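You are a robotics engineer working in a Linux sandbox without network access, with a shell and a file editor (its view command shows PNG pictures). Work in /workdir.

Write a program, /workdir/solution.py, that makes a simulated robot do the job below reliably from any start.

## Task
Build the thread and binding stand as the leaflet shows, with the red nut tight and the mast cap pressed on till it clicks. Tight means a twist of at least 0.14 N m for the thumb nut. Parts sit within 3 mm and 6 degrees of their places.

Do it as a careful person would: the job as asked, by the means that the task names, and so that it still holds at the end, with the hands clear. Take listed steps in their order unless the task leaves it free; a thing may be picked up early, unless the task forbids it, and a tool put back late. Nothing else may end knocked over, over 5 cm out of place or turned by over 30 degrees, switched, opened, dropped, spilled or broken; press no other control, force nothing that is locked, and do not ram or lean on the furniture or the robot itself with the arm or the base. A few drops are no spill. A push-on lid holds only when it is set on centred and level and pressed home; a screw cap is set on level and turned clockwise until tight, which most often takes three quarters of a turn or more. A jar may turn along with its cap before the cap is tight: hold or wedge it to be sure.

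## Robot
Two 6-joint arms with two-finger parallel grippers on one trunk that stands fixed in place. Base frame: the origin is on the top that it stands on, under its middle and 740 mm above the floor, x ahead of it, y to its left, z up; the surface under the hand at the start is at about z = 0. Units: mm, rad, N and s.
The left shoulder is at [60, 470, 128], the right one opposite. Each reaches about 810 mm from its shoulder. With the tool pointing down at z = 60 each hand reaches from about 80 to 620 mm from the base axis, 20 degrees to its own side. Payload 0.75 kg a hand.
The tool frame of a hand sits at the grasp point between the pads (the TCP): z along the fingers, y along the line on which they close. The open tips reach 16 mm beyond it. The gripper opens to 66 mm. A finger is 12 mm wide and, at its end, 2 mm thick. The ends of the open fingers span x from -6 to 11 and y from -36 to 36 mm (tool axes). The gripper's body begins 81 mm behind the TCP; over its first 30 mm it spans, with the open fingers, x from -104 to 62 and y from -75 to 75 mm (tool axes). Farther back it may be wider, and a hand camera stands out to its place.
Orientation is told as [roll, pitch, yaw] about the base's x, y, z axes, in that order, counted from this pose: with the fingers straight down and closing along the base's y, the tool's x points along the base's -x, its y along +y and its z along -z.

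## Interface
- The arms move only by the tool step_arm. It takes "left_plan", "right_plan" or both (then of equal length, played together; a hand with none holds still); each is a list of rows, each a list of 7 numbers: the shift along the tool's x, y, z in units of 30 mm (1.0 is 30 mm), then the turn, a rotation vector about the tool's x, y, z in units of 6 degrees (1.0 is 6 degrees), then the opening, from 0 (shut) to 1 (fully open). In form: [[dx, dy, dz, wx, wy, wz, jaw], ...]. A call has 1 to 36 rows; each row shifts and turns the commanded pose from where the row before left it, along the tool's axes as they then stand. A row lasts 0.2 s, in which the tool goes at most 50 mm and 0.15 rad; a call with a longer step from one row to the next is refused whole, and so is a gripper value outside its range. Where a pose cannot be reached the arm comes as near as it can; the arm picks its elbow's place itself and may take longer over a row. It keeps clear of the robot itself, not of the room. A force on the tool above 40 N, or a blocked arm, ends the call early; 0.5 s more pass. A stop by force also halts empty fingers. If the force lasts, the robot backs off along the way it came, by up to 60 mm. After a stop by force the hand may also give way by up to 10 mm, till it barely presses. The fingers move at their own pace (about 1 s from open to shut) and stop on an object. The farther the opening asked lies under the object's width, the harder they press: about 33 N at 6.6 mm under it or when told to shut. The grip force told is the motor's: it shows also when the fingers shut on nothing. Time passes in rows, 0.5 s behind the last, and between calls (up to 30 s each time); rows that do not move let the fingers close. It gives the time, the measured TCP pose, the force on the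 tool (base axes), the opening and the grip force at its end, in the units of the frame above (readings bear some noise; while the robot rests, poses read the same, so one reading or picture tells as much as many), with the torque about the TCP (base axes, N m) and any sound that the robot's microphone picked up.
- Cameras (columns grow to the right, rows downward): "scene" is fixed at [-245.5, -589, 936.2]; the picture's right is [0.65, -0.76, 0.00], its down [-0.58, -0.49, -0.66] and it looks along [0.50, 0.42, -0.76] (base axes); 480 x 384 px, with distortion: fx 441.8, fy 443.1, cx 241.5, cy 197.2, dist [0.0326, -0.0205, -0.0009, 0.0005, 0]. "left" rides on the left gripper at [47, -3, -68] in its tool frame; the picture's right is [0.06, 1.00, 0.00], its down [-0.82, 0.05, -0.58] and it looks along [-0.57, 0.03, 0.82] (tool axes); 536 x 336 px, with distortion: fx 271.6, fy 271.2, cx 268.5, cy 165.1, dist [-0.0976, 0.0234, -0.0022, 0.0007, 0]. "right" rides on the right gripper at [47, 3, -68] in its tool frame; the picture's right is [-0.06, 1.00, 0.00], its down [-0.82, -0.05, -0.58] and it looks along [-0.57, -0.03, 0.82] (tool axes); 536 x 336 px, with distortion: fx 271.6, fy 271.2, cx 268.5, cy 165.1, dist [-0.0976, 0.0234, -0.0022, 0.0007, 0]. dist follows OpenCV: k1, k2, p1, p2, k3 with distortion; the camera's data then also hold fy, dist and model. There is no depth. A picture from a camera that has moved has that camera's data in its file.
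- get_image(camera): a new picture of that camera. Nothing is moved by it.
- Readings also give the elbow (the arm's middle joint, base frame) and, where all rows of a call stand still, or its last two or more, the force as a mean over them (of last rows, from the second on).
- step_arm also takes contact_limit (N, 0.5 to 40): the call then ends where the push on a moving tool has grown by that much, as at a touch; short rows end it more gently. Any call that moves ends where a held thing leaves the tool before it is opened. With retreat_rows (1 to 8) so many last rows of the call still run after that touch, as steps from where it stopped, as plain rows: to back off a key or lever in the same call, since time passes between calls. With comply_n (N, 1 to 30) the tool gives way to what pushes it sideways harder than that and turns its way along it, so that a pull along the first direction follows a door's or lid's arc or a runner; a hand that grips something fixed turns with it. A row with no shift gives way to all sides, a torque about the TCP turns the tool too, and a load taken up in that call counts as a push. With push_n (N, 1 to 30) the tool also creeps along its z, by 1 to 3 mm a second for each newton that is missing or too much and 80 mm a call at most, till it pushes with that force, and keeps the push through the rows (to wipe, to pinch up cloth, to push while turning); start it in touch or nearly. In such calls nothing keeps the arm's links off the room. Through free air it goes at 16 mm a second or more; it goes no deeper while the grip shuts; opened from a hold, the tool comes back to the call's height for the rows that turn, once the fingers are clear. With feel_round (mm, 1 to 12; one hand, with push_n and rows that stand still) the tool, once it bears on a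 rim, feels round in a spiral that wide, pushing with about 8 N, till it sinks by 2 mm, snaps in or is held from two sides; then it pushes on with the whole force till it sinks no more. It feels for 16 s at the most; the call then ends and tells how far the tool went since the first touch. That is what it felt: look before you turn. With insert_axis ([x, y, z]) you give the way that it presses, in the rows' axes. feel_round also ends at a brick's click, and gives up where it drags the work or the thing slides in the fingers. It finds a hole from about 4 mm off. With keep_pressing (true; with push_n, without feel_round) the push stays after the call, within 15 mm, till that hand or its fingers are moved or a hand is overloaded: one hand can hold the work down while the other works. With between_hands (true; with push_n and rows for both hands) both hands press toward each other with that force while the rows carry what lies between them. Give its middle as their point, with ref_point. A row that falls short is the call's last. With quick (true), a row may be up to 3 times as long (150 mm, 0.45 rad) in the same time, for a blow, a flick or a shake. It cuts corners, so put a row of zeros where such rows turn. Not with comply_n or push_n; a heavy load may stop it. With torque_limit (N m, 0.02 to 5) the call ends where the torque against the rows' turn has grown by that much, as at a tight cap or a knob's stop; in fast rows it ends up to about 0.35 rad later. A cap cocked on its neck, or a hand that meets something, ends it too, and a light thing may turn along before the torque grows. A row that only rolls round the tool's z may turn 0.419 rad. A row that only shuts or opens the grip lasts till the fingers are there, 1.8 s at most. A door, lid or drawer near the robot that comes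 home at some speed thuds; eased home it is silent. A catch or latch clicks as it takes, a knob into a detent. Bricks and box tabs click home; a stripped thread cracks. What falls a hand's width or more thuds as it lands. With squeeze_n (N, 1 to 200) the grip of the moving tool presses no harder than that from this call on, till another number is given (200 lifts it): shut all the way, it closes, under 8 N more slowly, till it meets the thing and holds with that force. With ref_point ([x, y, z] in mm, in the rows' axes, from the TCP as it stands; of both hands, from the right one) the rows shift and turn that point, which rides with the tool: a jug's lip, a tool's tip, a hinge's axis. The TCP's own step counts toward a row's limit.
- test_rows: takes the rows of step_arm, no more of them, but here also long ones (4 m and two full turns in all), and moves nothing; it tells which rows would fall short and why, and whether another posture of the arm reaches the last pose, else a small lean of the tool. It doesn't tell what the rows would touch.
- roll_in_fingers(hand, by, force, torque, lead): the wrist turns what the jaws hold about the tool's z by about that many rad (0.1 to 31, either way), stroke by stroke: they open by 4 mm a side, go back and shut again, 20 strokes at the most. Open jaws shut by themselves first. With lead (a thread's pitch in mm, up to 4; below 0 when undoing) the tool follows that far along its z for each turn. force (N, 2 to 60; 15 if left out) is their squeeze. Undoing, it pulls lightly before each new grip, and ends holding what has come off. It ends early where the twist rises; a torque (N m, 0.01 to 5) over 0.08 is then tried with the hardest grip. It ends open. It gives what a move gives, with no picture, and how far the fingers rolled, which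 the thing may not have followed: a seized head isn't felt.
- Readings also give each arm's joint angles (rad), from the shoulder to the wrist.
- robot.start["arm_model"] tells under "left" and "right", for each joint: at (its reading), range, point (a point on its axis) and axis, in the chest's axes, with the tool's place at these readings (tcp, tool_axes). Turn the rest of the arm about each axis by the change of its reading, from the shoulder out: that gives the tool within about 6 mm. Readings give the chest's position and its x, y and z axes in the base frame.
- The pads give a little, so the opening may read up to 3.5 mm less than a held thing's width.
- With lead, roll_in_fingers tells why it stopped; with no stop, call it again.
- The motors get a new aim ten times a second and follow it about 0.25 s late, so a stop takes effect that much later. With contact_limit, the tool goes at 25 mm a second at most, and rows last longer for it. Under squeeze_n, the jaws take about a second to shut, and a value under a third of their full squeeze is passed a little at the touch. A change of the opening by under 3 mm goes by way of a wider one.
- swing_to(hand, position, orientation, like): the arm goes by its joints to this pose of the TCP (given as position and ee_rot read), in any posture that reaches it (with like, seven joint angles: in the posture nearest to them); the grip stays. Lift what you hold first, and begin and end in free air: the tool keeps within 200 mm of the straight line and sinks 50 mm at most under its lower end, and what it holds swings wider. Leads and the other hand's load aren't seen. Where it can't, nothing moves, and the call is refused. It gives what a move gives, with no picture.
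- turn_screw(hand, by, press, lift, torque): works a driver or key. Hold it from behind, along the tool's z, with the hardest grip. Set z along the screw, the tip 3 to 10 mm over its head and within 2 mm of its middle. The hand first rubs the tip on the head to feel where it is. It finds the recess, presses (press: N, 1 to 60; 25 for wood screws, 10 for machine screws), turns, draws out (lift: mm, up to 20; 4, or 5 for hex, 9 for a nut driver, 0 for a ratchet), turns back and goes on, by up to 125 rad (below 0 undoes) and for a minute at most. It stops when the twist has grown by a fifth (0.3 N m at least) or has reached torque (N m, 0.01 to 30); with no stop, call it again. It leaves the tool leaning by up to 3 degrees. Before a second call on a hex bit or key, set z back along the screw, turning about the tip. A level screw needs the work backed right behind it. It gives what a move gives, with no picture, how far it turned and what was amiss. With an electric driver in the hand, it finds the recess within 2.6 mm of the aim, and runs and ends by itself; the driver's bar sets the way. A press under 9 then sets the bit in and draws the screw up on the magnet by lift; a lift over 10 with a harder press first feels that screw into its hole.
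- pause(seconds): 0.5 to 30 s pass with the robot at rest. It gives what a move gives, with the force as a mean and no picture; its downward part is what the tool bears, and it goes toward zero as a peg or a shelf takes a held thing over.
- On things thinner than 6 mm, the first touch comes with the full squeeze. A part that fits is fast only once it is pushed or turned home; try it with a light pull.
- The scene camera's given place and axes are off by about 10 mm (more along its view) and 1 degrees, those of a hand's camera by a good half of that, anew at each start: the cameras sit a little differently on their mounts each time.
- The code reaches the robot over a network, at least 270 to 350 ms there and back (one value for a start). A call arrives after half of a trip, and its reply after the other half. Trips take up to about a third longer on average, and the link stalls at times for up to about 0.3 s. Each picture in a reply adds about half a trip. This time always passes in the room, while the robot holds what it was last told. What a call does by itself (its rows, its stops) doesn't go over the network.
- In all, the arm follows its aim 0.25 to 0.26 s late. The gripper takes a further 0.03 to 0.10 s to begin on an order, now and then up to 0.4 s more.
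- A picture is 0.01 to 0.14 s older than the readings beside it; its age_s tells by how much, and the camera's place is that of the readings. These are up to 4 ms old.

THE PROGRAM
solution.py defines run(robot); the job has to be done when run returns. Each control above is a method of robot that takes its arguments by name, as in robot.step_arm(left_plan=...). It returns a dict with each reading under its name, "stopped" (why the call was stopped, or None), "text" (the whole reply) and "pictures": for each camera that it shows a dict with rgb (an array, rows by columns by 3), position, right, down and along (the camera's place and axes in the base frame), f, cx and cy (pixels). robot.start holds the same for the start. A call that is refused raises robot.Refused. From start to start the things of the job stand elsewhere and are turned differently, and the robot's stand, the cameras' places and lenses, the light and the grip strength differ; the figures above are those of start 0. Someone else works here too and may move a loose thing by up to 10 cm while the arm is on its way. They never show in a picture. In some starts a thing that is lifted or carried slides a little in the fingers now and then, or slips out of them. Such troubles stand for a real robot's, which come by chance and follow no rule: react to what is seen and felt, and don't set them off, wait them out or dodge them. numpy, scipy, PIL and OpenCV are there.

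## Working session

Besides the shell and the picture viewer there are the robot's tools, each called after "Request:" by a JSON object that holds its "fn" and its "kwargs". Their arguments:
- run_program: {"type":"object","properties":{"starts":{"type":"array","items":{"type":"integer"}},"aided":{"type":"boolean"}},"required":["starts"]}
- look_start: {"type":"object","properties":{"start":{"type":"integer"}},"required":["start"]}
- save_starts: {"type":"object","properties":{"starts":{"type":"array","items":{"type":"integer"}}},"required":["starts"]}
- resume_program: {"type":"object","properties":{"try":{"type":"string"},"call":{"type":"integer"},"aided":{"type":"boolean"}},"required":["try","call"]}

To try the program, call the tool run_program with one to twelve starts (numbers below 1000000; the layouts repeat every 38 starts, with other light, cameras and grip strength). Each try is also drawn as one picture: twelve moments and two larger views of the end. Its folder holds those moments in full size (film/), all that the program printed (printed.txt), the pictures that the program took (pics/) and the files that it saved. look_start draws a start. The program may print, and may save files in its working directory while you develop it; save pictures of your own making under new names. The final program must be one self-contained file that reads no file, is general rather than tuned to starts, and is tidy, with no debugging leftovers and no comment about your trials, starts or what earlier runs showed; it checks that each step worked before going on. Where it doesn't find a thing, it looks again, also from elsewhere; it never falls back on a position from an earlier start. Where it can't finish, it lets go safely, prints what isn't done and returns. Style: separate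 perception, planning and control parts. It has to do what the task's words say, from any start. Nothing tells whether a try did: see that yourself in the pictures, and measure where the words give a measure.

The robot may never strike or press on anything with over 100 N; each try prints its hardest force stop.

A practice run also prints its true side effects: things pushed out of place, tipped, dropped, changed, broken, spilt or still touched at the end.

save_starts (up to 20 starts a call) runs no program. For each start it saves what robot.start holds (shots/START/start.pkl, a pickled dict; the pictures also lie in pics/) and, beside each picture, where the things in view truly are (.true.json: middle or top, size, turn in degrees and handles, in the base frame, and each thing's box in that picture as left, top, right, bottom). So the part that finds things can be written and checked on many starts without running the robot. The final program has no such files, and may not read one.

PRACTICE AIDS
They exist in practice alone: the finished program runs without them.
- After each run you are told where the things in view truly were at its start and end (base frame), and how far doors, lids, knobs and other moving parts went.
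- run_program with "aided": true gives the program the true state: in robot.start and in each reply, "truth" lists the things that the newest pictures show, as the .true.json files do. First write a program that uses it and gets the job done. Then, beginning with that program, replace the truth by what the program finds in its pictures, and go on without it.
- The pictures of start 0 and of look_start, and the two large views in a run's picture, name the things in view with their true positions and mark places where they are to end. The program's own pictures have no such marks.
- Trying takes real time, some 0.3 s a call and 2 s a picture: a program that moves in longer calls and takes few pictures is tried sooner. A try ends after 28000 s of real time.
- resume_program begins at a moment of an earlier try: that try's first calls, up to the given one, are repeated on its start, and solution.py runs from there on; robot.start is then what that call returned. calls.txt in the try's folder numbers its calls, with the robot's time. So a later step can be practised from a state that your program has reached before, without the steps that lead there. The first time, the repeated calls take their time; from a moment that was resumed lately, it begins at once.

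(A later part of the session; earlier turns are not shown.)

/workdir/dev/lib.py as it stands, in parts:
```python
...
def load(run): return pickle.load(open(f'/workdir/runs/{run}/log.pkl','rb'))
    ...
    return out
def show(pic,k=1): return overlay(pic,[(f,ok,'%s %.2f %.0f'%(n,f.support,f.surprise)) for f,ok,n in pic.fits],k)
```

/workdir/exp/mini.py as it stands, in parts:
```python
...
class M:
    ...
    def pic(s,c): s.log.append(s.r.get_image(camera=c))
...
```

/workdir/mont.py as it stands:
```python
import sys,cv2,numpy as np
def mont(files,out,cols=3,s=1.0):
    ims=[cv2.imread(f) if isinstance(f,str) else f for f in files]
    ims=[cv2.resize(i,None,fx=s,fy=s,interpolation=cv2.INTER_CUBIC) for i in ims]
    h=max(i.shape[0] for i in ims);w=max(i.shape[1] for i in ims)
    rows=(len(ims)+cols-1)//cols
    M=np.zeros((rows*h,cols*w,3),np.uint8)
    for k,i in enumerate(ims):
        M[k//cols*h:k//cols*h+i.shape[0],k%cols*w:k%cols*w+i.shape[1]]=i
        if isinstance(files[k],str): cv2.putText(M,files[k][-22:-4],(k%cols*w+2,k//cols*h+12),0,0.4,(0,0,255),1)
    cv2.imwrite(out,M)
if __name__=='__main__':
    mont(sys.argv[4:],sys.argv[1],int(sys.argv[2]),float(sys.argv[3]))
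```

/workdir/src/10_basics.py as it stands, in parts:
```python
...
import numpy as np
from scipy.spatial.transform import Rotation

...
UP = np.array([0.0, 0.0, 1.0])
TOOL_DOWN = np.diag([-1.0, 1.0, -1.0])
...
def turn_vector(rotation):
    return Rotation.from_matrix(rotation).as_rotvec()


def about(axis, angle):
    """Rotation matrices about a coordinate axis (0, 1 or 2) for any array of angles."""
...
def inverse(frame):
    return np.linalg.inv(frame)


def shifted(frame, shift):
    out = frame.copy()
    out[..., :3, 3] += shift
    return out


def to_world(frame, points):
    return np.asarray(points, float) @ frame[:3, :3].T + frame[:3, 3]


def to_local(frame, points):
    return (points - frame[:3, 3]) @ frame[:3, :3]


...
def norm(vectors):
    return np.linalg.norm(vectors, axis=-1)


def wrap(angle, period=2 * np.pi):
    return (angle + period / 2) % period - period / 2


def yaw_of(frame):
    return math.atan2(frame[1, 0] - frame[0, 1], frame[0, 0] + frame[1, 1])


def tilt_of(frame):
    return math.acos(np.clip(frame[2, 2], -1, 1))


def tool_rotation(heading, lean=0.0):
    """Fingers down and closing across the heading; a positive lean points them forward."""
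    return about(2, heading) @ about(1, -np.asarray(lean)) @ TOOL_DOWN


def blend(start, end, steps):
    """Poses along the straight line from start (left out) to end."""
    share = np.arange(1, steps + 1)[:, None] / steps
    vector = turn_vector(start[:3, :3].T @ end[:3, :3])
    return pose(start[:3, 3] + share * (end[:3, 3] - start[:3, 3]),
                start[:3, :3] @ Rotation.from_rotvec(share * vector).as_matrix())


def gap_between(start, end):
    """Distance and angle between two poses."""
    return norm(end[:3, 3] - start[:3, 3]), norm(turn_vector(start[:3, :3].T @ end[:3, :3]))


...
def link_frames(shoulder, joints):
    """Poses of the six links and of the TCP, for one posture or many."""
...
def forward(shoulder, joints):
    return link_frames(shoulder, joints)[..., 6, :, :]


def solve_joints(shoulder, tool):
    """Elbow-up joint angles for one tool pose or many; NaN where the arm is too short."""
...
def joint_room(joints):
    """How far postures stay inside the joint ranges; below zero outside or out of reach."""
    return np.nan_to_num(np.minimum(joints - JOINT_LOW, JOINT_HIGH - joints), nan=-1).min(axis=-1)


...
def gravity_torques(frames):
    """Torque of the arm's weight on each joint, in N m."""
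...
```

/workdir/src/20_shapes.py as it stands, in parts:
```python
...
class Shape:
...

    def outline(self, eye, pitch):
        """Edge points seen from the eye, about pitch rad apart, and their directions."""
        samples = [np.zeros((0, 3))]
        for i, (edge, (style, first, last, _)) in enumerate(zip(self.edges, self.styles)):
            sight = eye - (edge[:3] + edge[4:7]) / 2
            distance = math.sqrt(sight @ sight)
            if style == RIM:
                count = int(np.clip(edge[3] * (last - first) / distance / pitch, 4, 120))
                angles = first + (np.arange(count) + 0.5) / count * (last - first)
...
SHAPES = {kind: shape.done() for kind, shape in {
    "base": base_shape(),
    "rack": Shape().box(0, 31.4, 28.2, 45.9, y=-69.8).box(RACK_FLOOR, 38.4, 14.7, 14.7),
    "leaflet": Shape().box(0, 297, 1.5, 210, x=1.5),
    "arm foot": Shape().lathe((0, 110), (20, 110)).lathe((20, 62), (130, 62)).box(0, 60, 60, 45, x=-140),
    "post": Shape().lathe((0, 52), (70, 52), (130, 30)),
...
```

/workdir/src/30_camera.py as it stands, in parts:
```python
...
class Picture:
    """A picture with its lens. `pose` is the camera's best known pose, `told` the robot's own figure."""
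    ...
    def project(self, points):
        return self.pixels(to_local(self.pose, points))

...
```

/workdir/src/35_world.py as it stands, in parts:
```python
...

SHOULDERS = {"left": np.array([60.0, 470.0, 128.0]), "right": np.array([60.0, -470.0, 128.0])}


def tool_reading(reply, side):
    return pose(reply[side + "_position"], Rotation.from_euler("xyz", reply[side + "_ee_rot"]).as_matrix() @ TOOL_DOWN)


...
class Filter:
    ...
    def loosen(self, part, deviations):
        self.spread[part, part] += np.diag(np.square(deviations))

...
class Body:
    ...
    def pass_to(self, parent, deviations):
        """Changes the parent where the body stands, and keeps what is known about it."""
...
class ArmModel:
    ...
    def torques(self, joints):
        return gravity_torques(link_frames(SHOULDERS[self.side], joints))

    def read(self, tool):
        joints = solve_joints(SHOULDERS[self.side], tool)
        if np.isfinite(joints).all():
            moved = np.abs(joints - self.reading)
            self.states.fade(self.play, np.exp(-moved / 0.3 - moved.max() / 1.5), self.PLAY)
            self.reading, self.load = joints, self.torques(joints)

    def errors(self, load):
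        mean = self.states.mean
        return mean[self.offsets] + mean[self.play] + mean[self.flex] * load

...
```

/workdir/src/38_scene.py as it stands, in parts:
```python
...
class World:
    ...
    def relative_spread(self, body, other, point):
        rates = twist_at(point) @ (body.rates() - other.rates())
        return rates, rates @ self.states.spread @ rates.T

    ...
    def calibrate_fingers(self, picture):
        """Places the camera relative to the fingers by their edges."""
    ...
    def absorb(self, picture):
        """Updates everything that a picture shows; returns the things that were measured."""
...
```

```bash
cd /workdir; cat > t.py <<'EOF'
exec(open('/workdir/dev/lib.py').read())
log=load('009_start1'); i0=[i for i,r in enumerate(log) if 'swing' in r]
R=log[i0[1]+1:i0[1]+79]; h='left'
print({k:v for k,v in R[0].items() if k not in('aim','text')})
J=np.array([r[h+'_joint angles'] for r in R])*1e3
Q=np.array([solve_joints(SHOULDERS[h],tool_reading(r,h)) for r in R])*1e3
C=np.array([solve_joints(SHOULDERS[h],r['aim'][h]) for r in R])*1e3
np.set_printoptions(precision=1)
print(np.c_[J-J[0],Q-Q[0],C-C[0]][:30])
for j in range(7):
    best=max((abs(np.exp(2j*np.pi*J[:,j]/p).mean()),p) for p in np.arange(1.1,5,.002)); print(j,best)
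EOF
python t.py
```

```text
{'stopped': None, 'time_s': 9.9, 'left_position': [313.3, 257.5, 297.3], 'left_ee_rot': [0.0, 0.01, -0.695], 'left_ft_force': [-3.7, 4.3, -3.6], 'left_ft_torque': [0.04, 0.2, -0.02], 'left_opening': 66.1, 'left_gripper_force': 0.1, 'left_joint angles': [0.698, -0.065, 0.0, 1.415, 0.0, 1.803, 0.002], 'left_elbow': [89.9, 442.5, 429.0], 'right_position': [312.6, -259.5, 295.0], 'right_ee_rot': [0.0, 0.018, 0.693], 'right_ft_force': [-0.9, -0.5, 1.1], 'right_ft_torque': [-0.08, 0.17, 0.0], 'right_opening': 66.1, 'right_gripper_force': 0.0, 'right_joint angles': [0.695, -0.068, 0.0, 1.426, 0.0, 1.801, 0.002], 'right_elbow': [90.3, -446.8, 431.5], "left joints allow a turn about the tool's z of": [2.967, -2.967], "right joints allow a turn about the tool's z of": [2.967, -2.967], 'chest position': [-0.0, -0.0, 127.8], 'chest axes': [[1.0, 0.0, 0.0], [0.0, 1.0, 0.0], [0.0, 0.0, 1.0]], 'pictures': {}}
[[  0.    0.    0.    0.    0.    0.    0.    0.    0.    0.    0.    0.    0.    0.    0.    0.    0.    0.    0. ]
 [  2.    6.    0.   -8.    3.    0.    0.   -2.4   6.   -8.6  -4.1   1.5   1.7  -5.1   3.3  -2.7 -10.2   0.8   3.2]
 [  5.    6.    0.  -10.    3.    0.   -2.   -5.    5.6  -9.1  -4.1   0.5   3.1  -8.5   3.5  -6.   -4.1   2.3   4.5]
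 [  5.    6.    0.  -12.    7.    0.   -2.   -6.4   5.5 -10.3  -7.2  -0.1   1.9 -10.8   6.9  -8.9 -12.1   4.1   5.9]
 [  9.   11.    0.  -17.    9.    5.    1.  -10.4  11.6 -16.3  -7.2   6.7  -2.1 -11.5   8.5  -9.9 -15.4   5.6  -6.4]
 [  9.   11.    0.   -8.   10.   -4.    3.  -10.2  11.5  -7.  -10.3  -2.6  -2.5 -13.   11.5   6.6 -17.2  -4.7  -8.3]
 [  9.   13.    0.   -7.   16.    2.    3.   -9.1  11.9  -6.9 -14.4   1.   -2.4  -9.9  -7.6   7.4 -19.4   2.8 -12.1]
 [  9.   11.    0.  -10.   19.   -2.    3.   -8.7  11.2  -9.2 -19.5  -3.   -3.1  -6.6  -7.8  -5.2 -23.2  -6.2  -6.6]
 [  5.    7.    0.   -7.   10.   -4.    0.   -6.1   6.9  -5.8 -10.2  -2.1  -0.5  -5.4 -10.    8.  -12.7  -0.1  -4.3]
 [  5.    7.    0.   -1.   19.   -5.    7.   -4.8   6.8  -0.8 -19.5  -6.1  -6.1  -2.5   9.9  11.2 -21.6  -6.5 -15.8]
 [  5.    7.    0.    4.   19.   -9.   10.   -4.9   7.7   5.  -19.6  -8.9 -10.3  -2.5   9.9  11.2 -21.6  -6.5 -15.8]
 [  5.    7.    0.    6.   19.   -9.   10.   -4.7   8.5   5.9 -19.6  -8.5 -10.   -2.5   9.9  11.2 -21.6  -6.5 -15.8]
 [  5.    7.    0.    7.   19.  -11.   10.   -4.    8.5   7.5 -20.6  -8.3  -8.6  -2.5   9.9  11.2 -21.6  -6.5 -15.8]
 [  4.    7.    0.    7.   19.   -9.   14.   -4.5   7.2   9.3 -19.7  -9.9 -14.9  -1.6  -8.8  13.4 -23.3  -7.  -19.6]
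 [  4.    7.    0.    7.   19.   -9.   14.   -4.5   7.4   8.1 -19.7  -8.8 -14.9  -0.  -10.2  17.3 -24.   -9.4 -19.8]
 [  4.    4.    0.    7.   21.  -14.   14.   -2.8   3.3   8.  -21.6 -12.6 -13.5   2.8 -12.4  19.  -27.7 -12.8 -14.1]
 [ -2.    2.    0.    9.   21.  -14.    8.    0.9   1.2  10.1 -21.5 -14.5  -9.8   6.4 -14.1  20.  -27.8 -14.  -11. ]
 [ -2.    0.    0.    9.   21.  -14.   10.    0.7   0.6  10.  -21.5 -13.9  -9.9  -0.9 -17.1  21.7 -29.7 -15.9 -21.7]
 [ -2.   -1.    0.    9.   33.  -16.   17.    1.2  -1.6  10.  -31.8 -14.9 -16.6  -1.6 -20.3  22.9 -32.2 -17.3 -22.6]
 [  2.   -3.    0.    9.   33.  -18.   21.   -2.2  -3.6  11.2 -31.7 -16.2 -19.9  -5.2 -21.4  26.8 -33.8 -19.3 -23.3]
 [  4.   -5.    0.   13.   33.  -19.   10.   -3.4  -5.5  14.4 -31.7 -19.2 -10.1  -8.2 -22.1  27.6 -34.9 -21.7 -14.7]
 [  7.   -5.    0.   14.   33.  -23.   15.   -7.4  -5.8  15.1 -31.6 -21.7 -14.  -10.8 -25.3  31.4 -35.6 -25.  -23. ]
 [ 11.   -7.    0.   16.   33.  -25.   19.  -10.4  -6.6  16.3 -31.6 -24.3 -18.9 -12.5 -26.4  32.7 -39.6 -28.8 -23.3]
 [ 11.   -7.    0.   18.   33.  -25.   19.  -12.   -6.9  17.4 -31.6 -23.  -18.6 -12.5 -26.4  32.7 -39.6 -28.8 -23.3]
 [ 12.   -8.    0.   20.   33.  -25.   19.  -12.2  -9.1  20.2 -31.6 -25.6 -18.6 -12.5 -26.4  32.7 -39.6 -28.8 -23.3]
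 [ 12.  -10.    0.   21.   33.  -26.   19.  -12.1 -10.5  21.3 -31.6 -25.4 -18.6 -12.5 -26.4  32.7 -39.6 -28.8 -23.3]
 [ 12.  -10.    0.   21.   33.  -26.   21.  -13.2 -10.7  21.3 -31.6 -25.2 -19.6 -15.7 -27.8  34.1 -40.  -30.6 -23.7]
 [ 12.  -12.    0.   21.   42.  -28.   21.  -13.2 -11.   21.1 -40.7 -27.9 -19.4 -16.3 -31.7  35.2 -43.6 -34.2 -23.8]
 [ 14.   -7.    0.   21.   31.  -26.   21.  -13.4  -7.2  21.  -31.6 -24.5 -19.9 -18.3  -7.9  38.9 -32.9 -24.8 -24.1]
 [ 12.   -7.    0.   25.   31.  -25.   17.  -12.2  -6.9  24.1 -30.7 -23.7 -16.5 -13.   -7.5  41.  -31.9 -23.6 -27. ]]
0 (np.float64(0.527600355804899), np.float64(2.320000000000001))
1 (np.float64(0.5370014570569077), np.float64(2.338000000000001))
2 (np.float64(1.0), np.float64(4.998000000000003))
3 (np.float64(0.5590993181740691), np.float64(2.340000000000001))
4 (np.float64(0.646546898231728), np.float64(2.346000000000001))
5 (np.float64(0.5757263621139863), np.float64(2.3260000000000014))
6 (np.float64(0.5288193380569272), np.float64(2.338000000000001))
```

```bash
cd /workdir; df -h . | tail -1; ls runs/008_start10 runs/008_start10/pics | head -20; head -5 runs/008_start10/calls.txt | cut -c1-200; cat > t.py <<'EOF'
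exec(open('/workdir/dev/lib.py').read())
# friction model from the large moves of the surveys
rows=[[] for _ in range(6)]
for run in sorted(glob.glob('runs/008_*')):
    log=[r for r in load(run[5:]) if 'aim' in r]
    for h in SHOULDERS:
        C=np.array([solve_joints(SHOULDERS[h],r['aim'][h]) for r in log]); Q=np.array([solve_joints(SHOULDERS[h],tool_reading(r,h)) for r in log])
        for k in range(2,len(C)):
            t=gravity_torques(link_frames(SHOULDERS[h],C[k]))
            for j in range(6):
                d=C[k,j]-C[k-1,j]
                if abs(d)>.03: rows[j].append([t[j],-np.sign(d),-np.sign(d)*abs(t[j]),1,(Q[k,j]-C[k,j])*1e3])
for j in range(6):
    A=np.array(rows[j]); x=np.linalg.solve(A[:,:4].T@A[:,:4]+np.eye(4)*.3,A[:,:4].T@A[:,4]); print(j,len(A),x,(A[:,:4]@x-A[:,4]).std().round(1),A[:,0].min().round(2),A[:,0].max().round(2))
EOF
python t.py
```

```text
/dev/vda        252G  2.5G   79G   3% /
runs/008_start10:
calls.txt
film
film.png
log.pkl
pics
printed.txt
solution.py

runs/008_start10/pics:
000_left.json
000_left.png
000_right.json
000_right.png
000_scene.json
000_scene.png
004_left.json
004_left.png
006_right.json
006_right.png
1 1.1 s step_arm
2 3.5 s step_arm
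3 4.7 s step_arm
4 5.0 s get_image
5 5.5 s get_image
0 237 [ 0.   -2.7   0.    4.85] 25.1 0.0 0.0
1 168 [ 0.74 10.14 -0.21 -4.34] 6.0 3.12 5.56
2 168 [-5.44 -0.26  2.46 24.02] 7.5 3.37 3.59
3 48 [-3.15  2.2   3.15 -0.03] 6.1 -0.01 0.01
4 192 [ 6.8   4.59  0.12 -1.74] 4.8 -0.14 0.14
5 72 [0.   5.27 0.   0.2 ] 4.7 -0.0 0.0
```

```bash
cd /workdir; python - <<'EOF'
import re
p='src/20_shapes.py'; s=open(p).read()
s=s.replace('''    def outline(self, eye, pitch):''','''    def distance(self, points):
        """How far each point lies outside the solids."""
        x, y, z0, r0, z1, r1 = self.rounds.T[:, :, None]
        level = np.clip(points[:, 2], z0, z1)
        outside = np.hypot(points[:, 0] - x, points[:, 1] - y) - r0 - (r1 - r0) * (level - z0) / (z1 - z0)
        beyond = points - np.clip(points, self.boxes[:, None, :3], self.boxes[:, None, 3:])
        return np.vstack([np.hypot(np.maximum(outside, 0), points[:, 2] - level), norm(beyond)]).min(axis=0)

    def outline(self, eye, pitch):''')
open(p,'w').write(s)
EOF
cat > src/50_space.py <<'EOF'


# ======================================================================================
# Planning 1: free room and routes
# ======================================================================================

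# Slices of a finger (z, x from, x to, y from, y to, balls) and balls (x, y, z, radius), in tool axes
FINGER_SLICES = ((13.5, -1.5, 9.5, 0, 3, 3), (8, -3.5, 10.5, 0.7, 5, 3), (1, -6, 12, 1.4, 8, 3),
                 (-9, -10, 13.5, 2.4, 12.5, 3), (-21, -14, 16, 3.6, 17.5, 3), (-36, -20, 19, 5, 24, 3),
                 (-54, -28, 26, 6, 38, 2), (-72, -28, 26, 6, 42, 2))
HAND_BALLS = np.array([(x, y, -98, 18) for x in (-14, 14) for y in (-36, -12, 12, 36)]
                      + [(0, 0, -130, 36), (0, 0, -165, 34), (0, 0, -200, 38), (48, 0, -80, 20),
                         (-48, 0, -112, 22), (-82, -7, -105, 23), (-82, 7, -105, 23)], float)
ARM_BALLS = ([(1, 0, 0, z, 50) for z in (60, 150, 240)] + [(2, 0, 0, z, 42) for z in range(0, 300, 50)])
WALLS = (760.0, -770.0)
ROUTE_MARGIN = 20.0


def finger_balls(opening):
    balls = np.array([(x, (y0 + y1 + opening) / 2, z, (y1 - y0) / 2) for z, x0, x1, y0, y1, count in FINGER_SLICES
                      for x in np.linspace(x0 + (y1 - y0) / 2, x1 - (y1 - y0) / 2, count)])
    return np.vstack([balls, balls * (1, -1, 1, 1)])


def load_balls(shape, local):
    """Small balls over the surface of a held thing, in tool axes."""
    points = np.vstack([hull + share * (hull[::-1] - hull) * (0, 0, 1) for hull in shape.hulls
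                        for share in np.linspace(0, 0.5, 1 + int(np.ptp(hull[:, 2]) / 30))])
    points = points[np.unique(np.floor(points / 12), axis=0, return_index=True)[1]]
    return np.c_[to_world(local, points), np.ones(len(points))]


def arm_balls(frames, tool_balls):
    """Centres (postures, balls, 3) and radii of the balls that stand for an arm."""
    links = np.array([ball[0] for ball in ARM_BALLS] + [6] * len(tool_balls))
    balls = np.vstack([np.array(ARM_BALLS, float)[:, 1:], tool_balls])
    frames = frames.reshape(-1, 7, 4, 4)[:, links]
    return np.einsum("knij,nj->kni", frames[..., :3, :3], balls[:, :3]) + frames[..., :3, 3], balls[:, 3]


class Space:
    """The room that one arm has. `load` is a held (shape, pose in the tool frame); `ignored` things may
    be touched; without `company` the other arm is taken to make way."""

    def __init__(self, world, side, opening, load=None, ignored=(), company=True):
        self.shoulder = world.arms[side].shoulder
        self.tool_balls = np.vstack([HAND_BALLS, finger_balls(opening)] + ([load_balls(*load)] if load else []))
        self.solids = [(thing.shape, thing.pose) for thing in world.things
                       if thing not in ignored and thing.parent is not world.arms[side]]
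        self.solids += [(shape, frame) for shape, frame in world.fixtures]
        self.own_foot = world.fixtures[list(SHOULDERS).index(side)][1]
        other = world.arms[OTHER[side]]
        self.other = arm_balls(other.frames, np.vstack([HAND_BALLS, finger_balls(66)[-8:], finger_balls(66)[14:22],
                                                       [(0, 0, -10, 40)]])) if company else None

    def clearance(self, joints, floor=0.0, horizon=45.0):
        """The least gap in each posture, up to the horizon; the table counts as lying at z = floor."""
        centres, radii = arm_balls(link_frames(self.shoulder, joints), self.tool_balls)
        gaps = np.minimum.reduce([centres[..., 2] - floor, WALLS[0] - centres[..., 0], centres[..., 1] - WALLS[1]]) - radii
        radii = np.broadcast_to(radii, gaps.shape)
        for shape, frame in self.solids:
            local = to_local(frame, centres)
            near = (np.abs(local - shape.centre) - (shape.high - shape.centre)).max(axis=-1) < radii + horizon
            if frame is self.own_foot:
                near[:, :len(ARM_BALLS)] = False
            if near.any():
                gaps[near] = np.minimum(gaps[near], shape.distance(local[near]) - radii[near])
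        if self.other:
            apart = cdist(centres.reshape(-1, 3), self.other[0][0]) - self.other[1]
            gaps = np.minimum(gaps, apart.min(axis=1).reshape(gaps.shape) - radii - 25)
        return np.minimum(gaps.min(axis=1), horizon)

    def postures(self, tools):
        """Joint angles for tool poses, and whether each is within the joints' ranges."""
        joints = solve_joints(self.shoulder, tools)
        return np.nan_to_num(joints), joint_room(joints) > 0

    def sweep(self, start, end):
        """How far the hand's corners travel between two postures, roughly."""
        return norm((end - start) * (450, 450, 400, 200, 220, 100))

    def is_clear(self, start, end, terminals):
        """Whether a joint move keeps the margin, which tapers off toward the route's tight terminals."""
        joints = np.linspace(start, end, 2 + int(self.sweep(start, end) / 14))
        wanted = np.min([np.minimum(ROUTE_MARGIN, gap - 2 + 0.15 * self.sweep(posture, joints))
                         for posture, gap in terminals], axis=0)
        return all((self.clearance(joints[part]) >= wanted[part]).all() for part in (slice(2, None, 4), slice(None)))

    def route(self, start, goal):
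        """Postures to pass on a short free way, or None: a roadmap that is checked as it is searched."""
        nodes, known = np.array([start, goal]), {}
        terminals = list(zip(nodes, self.clearance(nodes)))
        random = np.random.default_rng(0)
        for count in (0, 60, 200):
            shares = np.clip(random.uniform(-0.3, 1.3, (count, 1)), 0, 1)
            tools = forward(self.shoulder, start + shares * (goal - start))
            inward = (self.shoulder - tools[:, :3, 3]) * (1, 1, 0)
            scale = random.uniform(0.15, 1, (count, 1))
            shifts = random.uniform(0, 280, (count, 1)) * UP + random.uniform(0, 0.6, (count, 1)) * inward
            joints, valid = self.postures(shifted(tools, scale * (shifts + random.normal(0, 50, (count, 3)))))
            joints = joints[valid]
            nodes = np.vstack([nodes, joints[self.clearance(joints) > ROUTE_MARGIN + 4]]) if valid.any() else nodes
            lengths = self.sweep(nodes[:, None], nodes) + 30
            for edge, clear in known.items():
                lengths[edge] = lengths[edge[::-1]] = lengths[edge] * clear
            for _ in range(150):
                before = dijkstra(lengths, indices=1, return_predecessors=True)[1]
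                if before[0] < 0:
                    break
                chain = [0]
                while chain[-1] != 1:
                    chain.append(before[chain[-1]])
                for edge in zip(chain, chain[1:]):
                    if edge not in known:
                        known[edge] = self.is_clear(*nodes[list(edge)], terminals)
                    if not known[edge]:
                        lengths[edge] = lengths[edge[::-1]] = 0
                        break
                else:
                    return nodes[chain[1:]]
        return None
EOF
cat > src/70_control.py <<'EOF'


# ======================================================================================
# Control 1: moving a hand along true poses, against the joints' sag and friction
# ======================================================================================

class Setback(Exception):
    """A step did not work as planned."""


SAG = np.array([0, 3.3, 2.2, 0, 0, 0]) * 1e-3               # rad per N m of weight
DRAG = np.array([2.7, 1.0, 7.0, 3.0, 3.5, 3.5]) * 1e-3      # rad that a moving joint trails
DRAG_PER_LOAD = np.array([0, 2.0, 0, 0, 0, 0]) * 1e-3
ROW_SHIFT, ROW_TURN, FULL_OPENING = 30.0, math.radians(6), 66.0


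class Hand:
    """One arm. `command` is the pose that the robot was last told, `held` the thing in the fingers."""

    def __init__(self, robot, world, side):
        self.robot, self.world, self.side, self.model = robot, world, side, world.arms[side]
        self.command = tool_reading(robot.start, side)
        self.jaw, self.held, self.reply = 1.0, None, robot.start
        self.sense, self.bias = np.zeros(6), np.zeros(6)

    @property
    def pose(self):
        return self.model.pose

    def note(self, reply):
        self.reply = reply
        for side, model in self.world.arms.items():
            if side + "_position" in reply:
                model.read(tool_reading(reply, side))
                model.opening = reply[side + "_opening"]
        return reply

    def aim_for(self, joints):
        """The command that brings the joints, moving as `sense` says, to a true posture."""
        load = self.model.torques(joints)
        trail = SAG * load - self.sense * (DRAG + DRAG_PER_LOAD * np.abs(load)) + self.bias
        return forward(SHOULDERS[self.side], joints - self.model.errors(load) - trail)

    def rows_along(self, postures):
        rows, last = [], self.model.joints
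        for joints in postures:
            self.sense, last = np.clip(self.sense + (joints - last) / 0.002, -1, 1), joints
            aim = self.aim_for(joints)
            shift, angle = gap_between(self.command, aim)
            for stage in blend(self.command, aim, 1 + int(max(shift / 48, angle / 0.145))):
                step = inverse(self.command) @ stage
                rows.append([*(step[:3, 3] / ROW_SHIFT).tolist(), *(turn_vector(step[:3, :3]) / ROW_TURN).tolist(), self.jaw])
                self.command = stage
        return rows

    def still(self, count):
        return [[0.0] * 6 + [self.jaw]] * count

    def play(self, rows, **options):
        """Plays rows; False if the robot ended them early."""
        for first in range(0, len(rows), 36):
            reply = self.note(self.robot.step_arm(**{self.side + "_plan": rows[first:first + 36]}, **options))
            if reply["stopped"]:
                return False
        return True

    def resync(self, joints=None):
        """Gives the robot an absolute command again after it has changed the command by itself."""
        self.sense[:] = 0
        self.command = self.aim_for(self.model.joints if joints is None else joints)
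        angles = Rotation.from_matrix(self.command[:3, :3] @ TOOL_DOWN).as_euler("xyz")
        self.note(self.robot.swing_to(hand=self.side, position=self.command[:3, 3].tolist(), orientation=angles.tolist()))

    def between(self, waypoints, stride=34.0):
        """Postures a row apart along joint moves through the waypoints."""
        postures = [self.model.joints]
        for end in waypoints:
            tools = forward(self.model.shoulder, np.linspace(postures[-1], end, 9))
            shift, angle = 8 * np.max([gap_between(*pair) for pair in zip(tools, tools[1:])], axis=0)
            count = 2 + int(max(shift / stride, angle / 0.12))
            share = np.linspace(0, 1, count + 1)[1:, None]
            postures += list(postures[-1] + (share - np.sin(2 * np.pi * share) / 4 / count) * (end - postures[-1]))
            postures.append(end)
        return postures[1:-1]

    def follow(self, postures):
        if not self.play(self.rows_along(postures)):
            self.resync()
            raise Setback(f"the {self.side} hand was stopped: {self.reply['stopped']}")

    def space(self, **options):
        load = (self.held.shape, self.held.local) if self.held else None
        return Space(self.world, self.side, self.model.opening, load, **options)

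    def travel(self, tool):
        """Goes round all obstacles to a pose."""
        space = self.space()
        goal, valid = space.postures(tool)
        waypoints = space.route(self.model.joints, goal) if valid else None
        if waypoints is None:
            raise Setback(f"the {self.side} hand finds no free way")
        self.follow(self.between(waypoints))

    def line(self, tool, stride=12.0, start=None):
        """Postures along the straight way to a pose."""
        start = self.pose if start is None else start
        shift, angle = gap_between(start, tool)
        joints = solve_joints(self.model.shoulder, blend(start, tool, 2 + int(max(shift / stride, angle / 0.08))))
        if not np.isfinite(joints).all():
            raise Setback(f"the {self.side} hand cannot reach there")
        return joints

    def slide(self, tool, stride=12.0):
        self.follow(self.line(tool, stride))

    def set_jaws(self, opening, **options):
        self.jaw = float(np.clip(opening / FULL_OPENING, 0, 1))
        self.play(self.still(1), **options)

    def look(self):
        """Takes a picture and updates the world; returns the picture and the things measured in it."""
        picture = Picture(self.side, self.robot.get_image(camera=self.side)["pictures"][self.side], self.model.opening)
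        return picture, self.world.absorb(picture)


def move_together(hands, waypoints):
    """Plays joint moves of both hands at once."""
    plans = [hand.rows_along(hand.between([goal])) for hand, goal in zip(hands, waypoints)]
    length = max(len(rows) for rows in plans)
    plans = [rows + hand.still(length - len(rows)) for hand, rows in zip(hands, plans)]
    for first in range(0, length, 36):
        reply = hands[0].note(hands[0].robot.step_arm(
            **{hand.side + "_plan": rows[first:first + 36] for hand, rows in zip(hands, plans)}))
        if reply["stopped"]:
            for hand in hands:
                hand.resync()
            break
EOF
python - <<'EOF'
p='/workdir/src/10_basics.py'; s=open(p).read()
s=s.replace("from scipy.spatial.transform","from scipy.sparse.csgraph import dijkstra\nfrom scipy.spatial.distance import cdist\nfrom scipy.spatial.transform"); open(p,'w').write(s)
p='/workdir/src/35_world.py'; s=open(p).read()
s=s.replace('''128.0])}

''','''128.0])}
OTHER = {"left": "right", "right": "left"}

''',1); open(p,'w').write(s)
EOF
cat > dev/wrap.py <<'EOF'


# ---- development wrapper: logs calls, saves checkpoints, resumes ----
import pickle, sys, time, types, traceback
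np.set_printoptions(precision=2, suppress=True, linewidth=200)
class _Un(pickle.Unpickler):
    def find_class(s, m, n): return globals()[n] if m == 'sol' else super().find_class(m, n)
    def persistent_load(s, k): return _REC[0] if k == 'robot' else SHAPES[k]
class _Pk(pickle.Pickler):
    def persistent_id(s, o):
        if isinstance(o, Rec): return 'robot'
        if isinstance(o, Shape): return next((k for k, v in SHAPES.items() if v is o), None)
_REC = [None]
class Rec:
    def __init__(s, robot, n=0):
        s.r, s.n, s.start, s.Refused = robot, n, robot.start, robot.Refused; _REC[0] = s
        s.f = open('calls.pkl', 'wb'); s.t = open('trace.txt', 'w'); s.put('start', {}, robot.start)
    def put(s, name, kw, r):
        pickle.dump((s.n, name, kw, r), s.f); s.f.flush()
    def __getattr__(s, name):
        def call(**kw):
            s.n += 1
            try: r = getattr(s.r, name)(**kw)
            except s.Refused as e: s.put(name, kw, {'refused': str(e)}); note('REFUSED', name, e); raise
            s.put(name, kw, r); return r
        return call
def note(*a):
    r = _REC[0]; print(r.n, *[round(float(x), 3) if isinstance(x, (float, np.floating)) else x for x in a], file=r.t, flush=True)
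def checkpoint(job, name):
    m = sys.modules.setdefault('sol', types.ModuleType('sol'))
    for k, v in list(globals().items()):
        if isinstance(v, type) and v.__module__ in (globals().get('__name__'), 'builtins', 'sol') and k[0] != '_' and v.__qualname__ == k:
            v.__module__ = 'sol'; setattr(m, k, v)
    _Pk(open('ck_%s.pkl' % name, 'wb')).dump((_REC[0].n, job)); note('CHECKPOINT', name, 'cpu', time.process_time())
def restore(run, name):
    n, job = _Un(open('/workdir/runs/%s/ck_%s.pkl' % (run, name), 'rb')).load()
    if _REC[0]: _REC[0].n = n
    return job
EOF
cat > mk.sh <<'EOF'
#!/bin/bash
# mk.sh [experiment files]: builds solution.py
cd /workdir; if [ $# = 0 ]; then cat src/[0-9]*.py > solution.py; else cat src/[0-9]*.py dev/wrap.py "$@" > solution.py; fi; python -m py_compile solution.py
EOF
chmod +x mk.sh
cat > src/80_survey.py <<'EOF'


# ======================================================================================
# Control 2: looking round
# ======================================================================================

# heading toward the robot's middle (degrees), distance from the shoulder, height, lean, further yaw (degrees)
SURVEY_VIEWS = ((55, 300, 320, -0.2, 0), (55, 290, 300, 0, 45), (55, 290, 300, -0.1, -45), (60, 310, 270, -0.35, 0),
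                (100, 210, 310, -0.36, 0), (65, 200, 310, -0.38, 0), (25, 200, 310, -0.38, 0), (-20, 210, 310, -0.36, 0),
                (0, 360, 320, -0.15, 0), (30, 380, 320, -0.05, 0), (55, 330, 320, 0.1, 0))
REST_VIEW = (10, 230, 300, -0.2, 0)


def view_pose(side, heading, distance, height, lean, yaw):
    inward = -np.sign(SHOULDERS[side][1])
    heading, yaw = inward * math.radians(heading), inward * math.radians(yaw)
    spot = SHOULDERS[side][:2] + distance * np.array([math.cos(heading), math.sin(heading)])
    return pose((*spot, height), tool_rotation(heading + yaw, lean))


def leave_start(hand):
    """Backs the hand toward its shoulder and up, clear of whatever stands near it."""
    outward = (hand.pose[:3, 3] - hand.model.shoulder) * (1, 1, 0)
    distance = norm(outward)
    tool = shifted(hand.pose, -outward / distance * max(15, distance - 450))
    tool[2, 3] = max(tool[2, 3], 285)
    hand.slide(tool, 30)
    hand.slide(pose(hand.model.shoulder * (1, 1, 0) + outward / distance * 280 + 320 * UP,
                    tool_rotation(math.atan2(outward[1], outward[0]), -0.1)), 30)
    hand.resync()


def survey(world, hands):
    """Looks at the table from high up with both hands, and finds the things and the arms' errors."""
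    pictures = []
    for hand in hands:
        leave_start(hand)
    for number, view in enumerate(SURVEY_VIEWS):
        for hand in hands:
            hand.jaw = {6: 0.6, 7: 0.25}.get(number, 1.0)
        move_together(hands, [solve_joints(SHOULDERS[hand.side], view_pose(hand.side, *view)) for hand in hands])
        for hand in hands:
            pictures.append(Picture(hand.side, hand.robot.get_image(camera=hand.side)["pictures"][hand.side], hand.model.opening))
    for picture in sorted(pictures, key=lambda picture: picture.opening)[:4] + pictures[2:6]:
        world.aim(picture)
        world.calibrate_fingers(picture)
    for find, least in ((world.find_leaflet, 1.2), (world.find_rack, 2.2), (None, 0)):
        for picture in pictures:
            world.absorb(picture)
        for picture in pictures:
            world.aim(picture)
        if find:
            find(pictures)
        world.things = [thing for thing in world.things if thing.evidence > least or thing.kind not in COLOURS]
EOF
cat > exp/e1.py <<'EOF'
class Job0: pass
def run(robot):
    robot=Rec(robot); job=Job0(); job.world=W=World(robot.start); job.hands={s:Hand(robot,W,s) for s in SHOULDERS}
    H=list(job.hands.values())
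    survey(W,H)
    for h in H: h.travel(view_pose(h.side,*REST_VIEW))
    for t in W.things: note(t.kind,t.position,t.evidence)
    checkpoint(job,'survey')
EOF
./mk.sh exp/e1.py
```

```text
(no output)
```

Request:
{"fn": "run_program", "kwargs": {"starts": [0,1]}}

```text
start 0: the program ran to its end; ended at 87 s after 41 calls; force stops 0; side effects: none; picture: runs/010_start0/film.png
truly, at the start (base frame, mm): spool pin middle [405.0, 90.0, 56.0], turned -90.0 degrees; cone plate middle [97.0, 271.0, 8.0], turned -28.0 degrees; foam ring middle [257.0, 233.0, 5.0], turned 45.0 degrees; cone holder middle [455.0, -18.0, 21.0], turned -1.0 degrees; blue thread cone middle [193.0, 402.0, 60.0], turned -123.0 degrees; spool pin middle [405.0, 42.0, 56.0], turned -90.0 degrees; cone plate middle [384.0, 232.0, 8.0], turned -84.0 degrees; foam ring middle [142.0, -346.0, 5.0], turned -144.0 degrees; cone holder middle [180.0, -156.0, 21.0], turned 46.0 degrees; yellow thread cone middle [412.0, 426.0, 60.0], turned 166.0 degrees; felt brake ring middle [396.0, -587.0, 4.0], turned -97.0 degrees; reel disc middle [290.0, -339.0, 8.0], turned -173.0 degrees; reel disc middle [447.0, -414.0, 8.0], turned 89.0 degrees; small binding roll middle [283.0, -488.0, 11.0], turned -80.0 degrees; brass collar middle [399.0, -286.0, 6.0], turned 160.0 degrees; square mast middle [405.0, 138.0, 129.0], turned -90.0 degrees
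truly, at the end (base frame, mm): spool pin middle [405.0, 90.0, 56.0], turned -90.0 degrees; cone plate middle [97.0, 271.0, 8.0], turned -28.0 degrees; foam ring middle [257.0, 233.0, 5.0], turned 45.0 degrees; cone holder middle [455.0, -18.0, 21.0], turned -1.0 degrees; blue thread cone middle [193.0, 402.0, 60.0], turned -123.0 degrees; spool pin middle [405.0, 42.0, 56.0], turned -90.0 degrees; cone plate middle [384.0, 232.0, 8.0], turned -84.0 degrees; foam ring middle [142.0, -346.0, 5.0], turned -144.0 degrees; cone holder middle [180.0, -156.0, 21.0], turned 46.0 degrees; yellow thread cone middle [412.0, 426.0, 60.0], turned 166.0 degrees; felt brake ring middle [396.0, -587.0, 4.0], turned -97.0 degrees; reel disc middle [290.0, -339.0, 8.0], turned -173.0 degrees; reel disc middle [447.0, -414.0, 8.0], turned 89.0 degrees; small binding roll middle [283.0, -488.0, 11.0], turned -80.0 degrees; brass collar middle [399.0, -286.0, 6.0], turned 160.0 degrees; square mast middle [405.0, 138.0, 129.0], turned -90.0 degrees

start 1: the program ran to its end; ended at 88 s after 41 calls; force stops 0; side effects: none; picture: runs/010_start1/film.png
truly, at the start (base frame, mm): spool pin middle [475.0, 157.0, 56.0], turned -90.0 degrees; cone plate middle [199.0, 207.0, 8.0], turned -62.0 degrees; foam ring middle [167.0, -69.0, 5.0], turned 126.0 degrees; cone holder middle [100.0, -251.0, 21.0], turned -26.0 degrees; blue thread cone middle [363.0, 306.0, 60.0], turned -101.0 degrees; spool pin middle [475.0, 109.0, 56.0], turned -90.0 degrees; cone plate middle [358.0, 431.0, 8.0], turned 152.0 degrees; foam ring middle [169.0, 97.0, 5.0], turned 176.0 degrees; cone holder middle [173.0, -223.0, 21.0], turned -172.0 degrees; yellow thread cone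 middle [533.0, 294.0, 60.0], turned -173.0 degrees; felt brake ring middle [137.0, -362.0, 4.0], turned -28.0 degrees; reel disc middle [328.0, -285.0, 8.0], turned -90.0 degrees; reel disc middle [494.0, -284.0, 8.0], turned -89.0 degrees; small binding roll middle [368.0, -579.0, 11.0], turned 175.0 degrees; brass collar middle [398.0, -435.0, 6.0], turned -168.0 degrees; square mast middle [475.0, 205.0, 129.0], turned -90.0 degrees
truly, at the end (base frame, mm): spool pin middle [475.0, 157.0, 56.0], turned -90.0 degrees; cone plate middle [199.0, 207.0, 8.0], turned -62.0 degrees; foam ring middle [167.0, -69.0, 5.0], turned 126.0 degrees; cone holder middle [100.0, -251.0, 21.0], turned -26.0 degrees; blue thread cone middle [363.0, 306.0, 60.0], turned -101.0 degrees; spool pin middle [475.0, 109.0, 56.0], turned -90.0 degrees; cone plate middle [358.0, 431.0, 8.0], turned 152.0 degrees; foam ring middle [169.0, 97.0, 5.0], turned 176.0 degrees; cone holder middle [173.0, -223.0, 21.0], turned -172.0 degrees; yellow thread cone middle [533.0, 294.0, 60.0], turned -173.0 degrees; felt brake ring middle [137.0, -362.0, 4.0], turned -28.0 degrees; reel disc middle [328.0, -285.0, 8.0], turned -90.0 degrees; reel disc middle [494.0, -284.0, 8.0], turned -89.0 degrees; small binding roll middle [368.0, -579.0, 11.0], turned 175.0 degrees; brass collar middle [398.0, -435.0, 6.0], turned -168.0 degrees; square mast middle [475.0, 205.0, 129.0], turned -90.0 degrees
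```

```bash
cd /workdir; cat runs/010_start0/trace.txt; tail -1 runs/010_start1/trace.txt; cat > src/55_grips.py <<'EOF'


# ======================================================================================
# Planning 2: how and with which hand to take a part
# ======================================================================================

# width between the fingers, heights of the fingertips on the part, usable leans (degrees)
FLAT_LEANS = (0, 10, 20, 30, 40, -15, -30)
GRIPS = {
    "pin": (8, (42, 55, 75), (0, 15, 30, 40, 50, -15, -25)),
    "plate": (21.8, (5,), FLAT_LEANS), "foam": (57.8, (1.8,), FLAT_LEANS), "holder": (28, (20,), FLAT_LEANS),
    "blue cone": (52, (88,), (*FLAT_LEANS, 50)), "yellow cone": (52, (88,), (*FLAT_LEANS, 50)),
    "felt": (40, (1.8,), FLAT_LEANS), "disc": (35.8, (6,), FLAT_LEANS), "roll": (28.5, (12,), FLAT_LEANS),
    "collar": (24, (3,), FLAT_LEANS), "nut": (31.6, (4,), FLAT_LEANS),
    "mast": (12, (175, 200), (0, 10, 20, 30, 40, 50, -15)), "guide": (19.6, (2,), FLAT_LEANS), "cap": (17.6, (3,), FLAT_LEANS)}
HEADINGS = {"mast": 4, "guide": 2}
HOVER = 55.0


def grip_poses(kind, height, lean):
    """The tool's poses on a part, in the part's frame, for all headings."""
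    count = HEADINGS.get(kind, 24)
    rotations = tool_rotation((np.arange(count) + 0.5 * (kind == "guide")) * 2 * np.pi / count, lean)
    return pose((0, 0, height + 5 * abs(math.sin(lean))) - rotations @ PAD, rotations)


def backed(tool, distance):
    """The pose drawn back along the fingers."""
    return shifted(tool, -distance * tool[..., :3, 2])


def station_merit(space, tools, rise):
    """How well each tool pose can be reached along the fingers and left upward; -inf if it cannot."""
    stages = np.stack([tools, backed(tools, HOVER / 2), backed(tools, HOVER), shifted(tools, rise / 2 * UP), shifted(tools, rise * UP)])
    joints = solve_joints(space.shoulder, stages)
    room, merit = joint_room(joints).min(axis=0), np.full(len(tools), -np.inf)
    valid = room > 0.05
    if valid.any():
        gaps = space.clearance(joints[:, valid].reshape(-1, 6), floor=-15).reshape(len(stages), -1).min(axis=0)
        twist = np.abs(joints[0, valid, 5]) + 2 * np.abs(joints[0, valid, 3])
        merit[valid] = np.where(gaps > 2, -8 / np.maximum(gaps, 1) - 0.15 / room[valid] - 0.15 * twist, -np.inf)
    return merit


def carry_options(world, thing, target, lift, drop):
    """Ways (merit, side, grip for taking, tool pose for setting down) to bring a part to a pose, best first.
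    It must rise by `lift` where it stands and comes down by `drop` at the target."""
    width, heights, leans = GRIPS[thing.kind]
    options = []
    for side in SHOULDERS:
        space = Space(world, side, min(width + 16, FULL_OPENING), ignored=[thing], company=False)
        for height in heights:
            for lean in np.radians(leans):
                grips = grip_poses(thing.kind, height, lean)
                if (thing.shape.distance(to_world(grips[0], HAND_BALLS[:, :3])) < HAND_BALLS[:, 3] + 5).any():
                    continue
                taking, setting = station_merit(space, thing.pose @ grips, lift), station_merit(space, target @ grips, drop)
                merit = taking.max() + setting.max() - 1.5 * abs(lean) - (lean < 0)
                if np.isfinite(merit):
                    options.append((merit, side, grips[taking.argmax()], target @ grips[setting.argmax()], height, lean))
    return sorted(options, key=lambda option: -option[0])
EOF
cat > t.py <<'EOF'
exec(open('/workdir/dev/lib.py').read()); exec(open('/workdir/dev/wrap.py').read())
class Job0: pass
for run in('010_start0','010_start1'):
    job=restore(run,'survey'); W=job.world; base=W.one('base')
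    for k,y,z,lift,drop in(('pin',OUTER_PIN_Y,15,35,30),('plate',OUTER_PIN_Y,32,30,95),('blue cone',OUTER_PIN_Y,44,30,85),('mast',MAST_Y,15,45,40),('guide',MAST_Y,241,30,35),('disc',STUD_Y,32,30,80)):
      for th in W.all(k):
        t=time.time(); O=carry_options(W,th,base.pose@pose((0,y,z)),lift,drop)
        print(k,th.position,round(time.time()-t,2),[(round(float(o[0]),1),o[1],o[4],round(np.degrees(o[5])),round(np.degrees(yaw_of((th.pose@o[2])@pose(rotation=TOOL_DOWN))))) for o in O[:3]])
EOF
python t.py
```

```text
41 base [291.36 -48.57  -0.01] 30.497
41 yellow cone [415.48 426.85   0.  ] 8.495
41 foam [259.71 232.96  -0.  ] 20.045
41 guide [ 419.43 -127.67    0.  ] 27.459
41 nut [ 485.91 -120.47    0.  ] 20.715
41 holder [457.82 -19.26   0.  ] 17.92
41 disc [ 447.33 -415.65   -0.  ] 14.223
41 disc [ 290.36 -340.44   -0.  ] 14.74
41 collar [ 400.47 -287.83    0.  ] 24.641
41 holder [ 181.62 -156.3     0.  ] 19.839
41 cap [192.56 -89.77   0.  ] 29.778
41 blue cone [196.17 403.18   0.  ] 7.229
41 plate [386.75 232.06  -0.01] 20.79
41 felt [ 396.39 -588.79    0.  ] 9.846
41 roll [ 283.56 -490.09    0.  ] 9.344
41 plate [ 99.5  271.91  -0.  ] 8.012
41 foam [ 142.82 -347.09   -0.  ] 8.178
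41 leaflet [ 535. -140.    0.] 0.0
41 rack [408.45 136.81   0.  ] 7.299
41 mast [408.44 136.88   6.  ] 5.288
41 pin [407.69  88.84   6.  ] 4.685
41 pin [407.01  40.82   6.  ] 4.223
41 CHECKPOINT survey cpu 43.246
41 CHECKPOINT survey cpu 41.498
pin [407.69  88.84   6.  ] 1.83 [(-2.9, 'left', 75, 30, 14), (-2.9, 'right', 75, 40, 89), (-3.1, 'left', 55, 30, 14)]
pin [407.01  40.82   6.  ] 1.81 [(-1.3, 'left', 55, 0, -61), (-1.4, 'left', 42, 0, -61), (-1.7, 'left', 75, 0, -121)]
plate [386.75 232.06  -0.01] 0.58 [(-1.7, 'left', 5, 0, -30), (-2.0, 'left', 5, 10, -30), (-2.7, 'left', 5, 20, -120)]
plate [ 99.5  271.91  -0.  ] 0.57 [(-1.8, 'left', 5, 0, -75), (-2.2, 'left', 5, 10, -75), (-2.8, 'left', 5, 20, 30)]
blue cone [196.17 403.18   0.  ] 0.5 [(-1.1, 'left', 88, 0, -30), (-1.3, 'left', 88, 10, -30), (-1.9, 'left', 88, 20, 90)]
mast [408.44 136.88   6.  ] 0.2 [(-1.5, 'left', 175, 10, 0), (-1.7, 'left', 175, 20, 0), (-1.7, 'left', 200, 10, 0)]
guide [ 419.43 -127.67    0.  ] 0.09 [(-2.5, 'right', 2, 30, 100), (-2.9, 'right', 2, 40, 100), (-3.2, 'left', 2, 40, -80)]
disc [ 290.36 -340.44   -0.  ] 0.53 [(-1.2, 'right', 6, 0, 30), (-1.7, 'right', 6, 10, 30), (-2.4, 'right', 6, 20, 120)]
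disc [ 447.33 -415.65   -0.  ] 0.52 [(-1.2, 'right', 6, 0, 15), (-1.7, 'right', 6, 10, 15), (-2.4, 'right', 6, 20, -75)]
pin [472.66 107.24   5.99] 1.45 [(-1.4, 'left', 55, 0, -76), (-1.5, 'left', 42, 0, -61), (-1.7, 'left', 75, 15, -1)]
pin [473.15 155.26   6.  ] 1.47 [(-3.0, 'left', 75, 30, 14), (-3.1, 'left', 75, 40, 14), (-3.1, 'left', 55, 30, 14)]
plate [198.27 207.85  -0.  ] 0.56 [(-1.7, 'left', 5, 0, -60), (-2.1, 'left', 5, 10, -60), (-2.8, 'left', 5, 20, 30)]
plate [359.1  431.51  -0.  ] 0.53 [(-1.7, 'left', 5, 0, -15), (-2.1, 'left', 5, 10, -15), (-2.7, 'left', 5, 20, -105)]
blue cone [364.04 305.82   0.  ] 0.36 [(-0.9, 'left', 88, 0, -15), (-1.1, 'left', 88, 10, -30), (-1.4, 'left', 88, 20, -30)]
mast [473.68 203.24   6.  ] 0.13 [(-1.5, 'left', 175, 10, -2), (-1.7, 'left', 175, 20, -2), (-1.7, 'left', 200, 10, -2)]
guide [482.22 -79.98   0.  ] 0.04 [(-3.4, 'right', 2, 40, 78)]
disc [ 323.31 -286.29   -0.  ] 0.4 [(-1.3, 'right', 6, 0, 30), (-1.7, 'right', 6, 10, 30), (-2.4, 'right', 6, 20, -60)]
disc [ 487.96 -287.13   -0.  ] 0.38 [(-1.3, 'right', 6, 0, 30), (-1.6, 'right', 6, 10, 30), (-2.2, 'right', 6, 20, 30)]
```

```bash
cd /workdir; cat > exp/tools.py <<'EOF'
class Job0: pass
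_follow=Hand.follow
def follow(self,postures):
    q0=self.model.joints; _follow(self,postures); e=self.model.joints-postures[-1]
    d=self.pose[:3,3]-forward(self.model.shoulder,postures[-1])[:3,3]
    pickle.dump((self.side,q0,np.array(postures),self.sense.copy(),self.bias.copy(),self.model.load,e,self.held and self.held.kind),open('moves.pkl','ab'))
    note('   move',self.side,len(postures),'err',d,'F',self.reply[self.side+'_ft_force'])
Hand.follow=follow
_look=Hand.look
def look(self,tag=''):
    p,seen=_look(self); n=_REC[0].n
    cv2.imwrite('o_%03d.png'%n,show(p,2)); note('   look',self.side,[t.kind for t in seen],'failed',[k for f,ok,k in p.fits if not ok and k[:3]!='new'])
    return p,seen
Hand.look=look
def overlay(pic,fits,k=2):
    im=cv2.resize(np.clip(pic.image,0,255).astype(np.uint8)[...,::-1],None,fx=k,fy=k,interpolation=cv2.INTER_CUBIC)
    for f,ok,label in fits:
        if not len(f.local): continue
        U=pic.project(to_world(f.frame,f.local))
        for u in U[::2]: cv2.circle(im,tuple(((u+.5)*k*16-8).astype(int)),9,(255,0,255) if ok else (0,0,255),-1,cv2.LINE_AA,4)
        cv2.putText(im,label,tuple((U.mean(0)*k+[8,-8]).astype(int)),0,.4,(255,0,0),1)
    return im
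def show(pic,k=1): return overlay(pic,[(f,ok,'%s %.2f %.0f'%(n,f.support,f.surprise)) for f,ok,n in pic.fits if ok or n[:3]!='new'],k)
def txt(h): note('   >>',h.reply['text'].replace('\n',' | ')[:330])
def sd(W,a,b,point): 
    return np.sqrt(np.diag(W.relative_spread(a,b,point)[1]))*[1,1,1,57,57,57]
def pick(hand,thing,grip,lift,**kw):
    W=hand.world; width=GRIPS[thing.kind][0]; hand.jaw=min(1,(width+16)/66)
    hand.travel(backed(thing.pose@grip,HOVER)); hand.look()
    hand.slide(backed(thing.pose@grip,22)); hand.look()
    hand.slide(thing.pose@grip,6); hand.look()
    note('tool in part, vs grip',(inverse(grip)@inverse(thing.pose)@hand.pose)[:3,3],sd(W,thing,hand.model,thing.position))
    hand.set_jaws(0,**kw); note('opening',hand.model.opening,'width',width,'force',hand.reply[hand.side+'_gripper_force'])
    thing.pass_to(hand.model,[1,1,.5,.02,.02,.02]); thing.place='hand'; hand.held=thing; note('local',thing.local[:3,3],tilt_of(thing.pose))
    hand.look(); note('local',thing.local[:3,3],tilt_of(thing.pose))
    hand.slide(shifted(hand.pose,(lift+10)*UP),8); W.states.loosen(thing.part,[1,1,1,.02,.02,.02]); hand.look(); note('local',thing.local[:3,3],turn_vector((grip@thing.local)[:3,:3]),hand.model.opening)
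def upright(hand,target,rise):
    """tool pose that puts the held thing over the target"""
    thing=hand.held; yaw=yaw_of(inverse(target)@thing.pose)
    n=HEADINGS.get(thing.kind); yaw=yaw-wrap(yaw,2*np.pi/n) if n else yaw
    return target@pose((0,0,rise),about(2,yaw))@inverse(thing.local)
def rel(hand,target): 
    T=inverse(target)@hand.held.pose; return np.r_[T[:3,3],T[:2,2]*57]
EOF
cat > exp/e2.py <<'EOF'
def run(robot):
    robot=Rec(robot); job=restore('010_start0','survey'); W=job.world; base=W.one('base')
    pin=min(W.all('pin'),key=lambda t:t.local[1,3]); seat=lambda: base.pose@pose((0,OUTER_PIN_Y,PIN_SOCKET_TOP))
    m,side,grip,tool,*_=carry_options(W,pin,shifted(seat(),-17*UP),35,30)[0]; h=job.hands[side]; note(side,_)
    pick(h,pin,grip,35); checkpoint(job,'held')
    h.travel(shifted(tool,45*UP)); W.states.loosen(pin.part,[1,1,1,.02,.02,.02]); h.look(); note('rel',rel(h,seat()),sd(W,pin,base,pin.position))
    for z in(14,3):
        h.slide(upright(h,seat(),z),5); note('rel',rel(h,seat())); h.look(); note('rel',rel(h,seat()),sd(W,pin,base,pin.position))
    checkpoint(job,'above')
    h.play(h.still(10),push_n=10,feel_round=4); txt(h); note('rel',rel(h,seat())); h.look(); note('rel',rel(h,seat()))
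    robot.get_image(camera='scene')
    h.set_jaws(24); pin.pass_to(base,[.3,.3,.5,.01,.01,.01]); h.held=None; pin.place='stand'; h.resync(); h.slide(backed(h.pose,70)); h.look(); note('pin',pin.local[:3,3],pin.local[:2,2]*57)
    checkpoint(job,'done')
EOF
./mk.sh exp/tools.py exp/e2.py; tail -3 runs/010_start0/calls.txt
```

```text
39 51.4 s get_image
40 84.3 s step_arm
41 87.2 s step_arm
```

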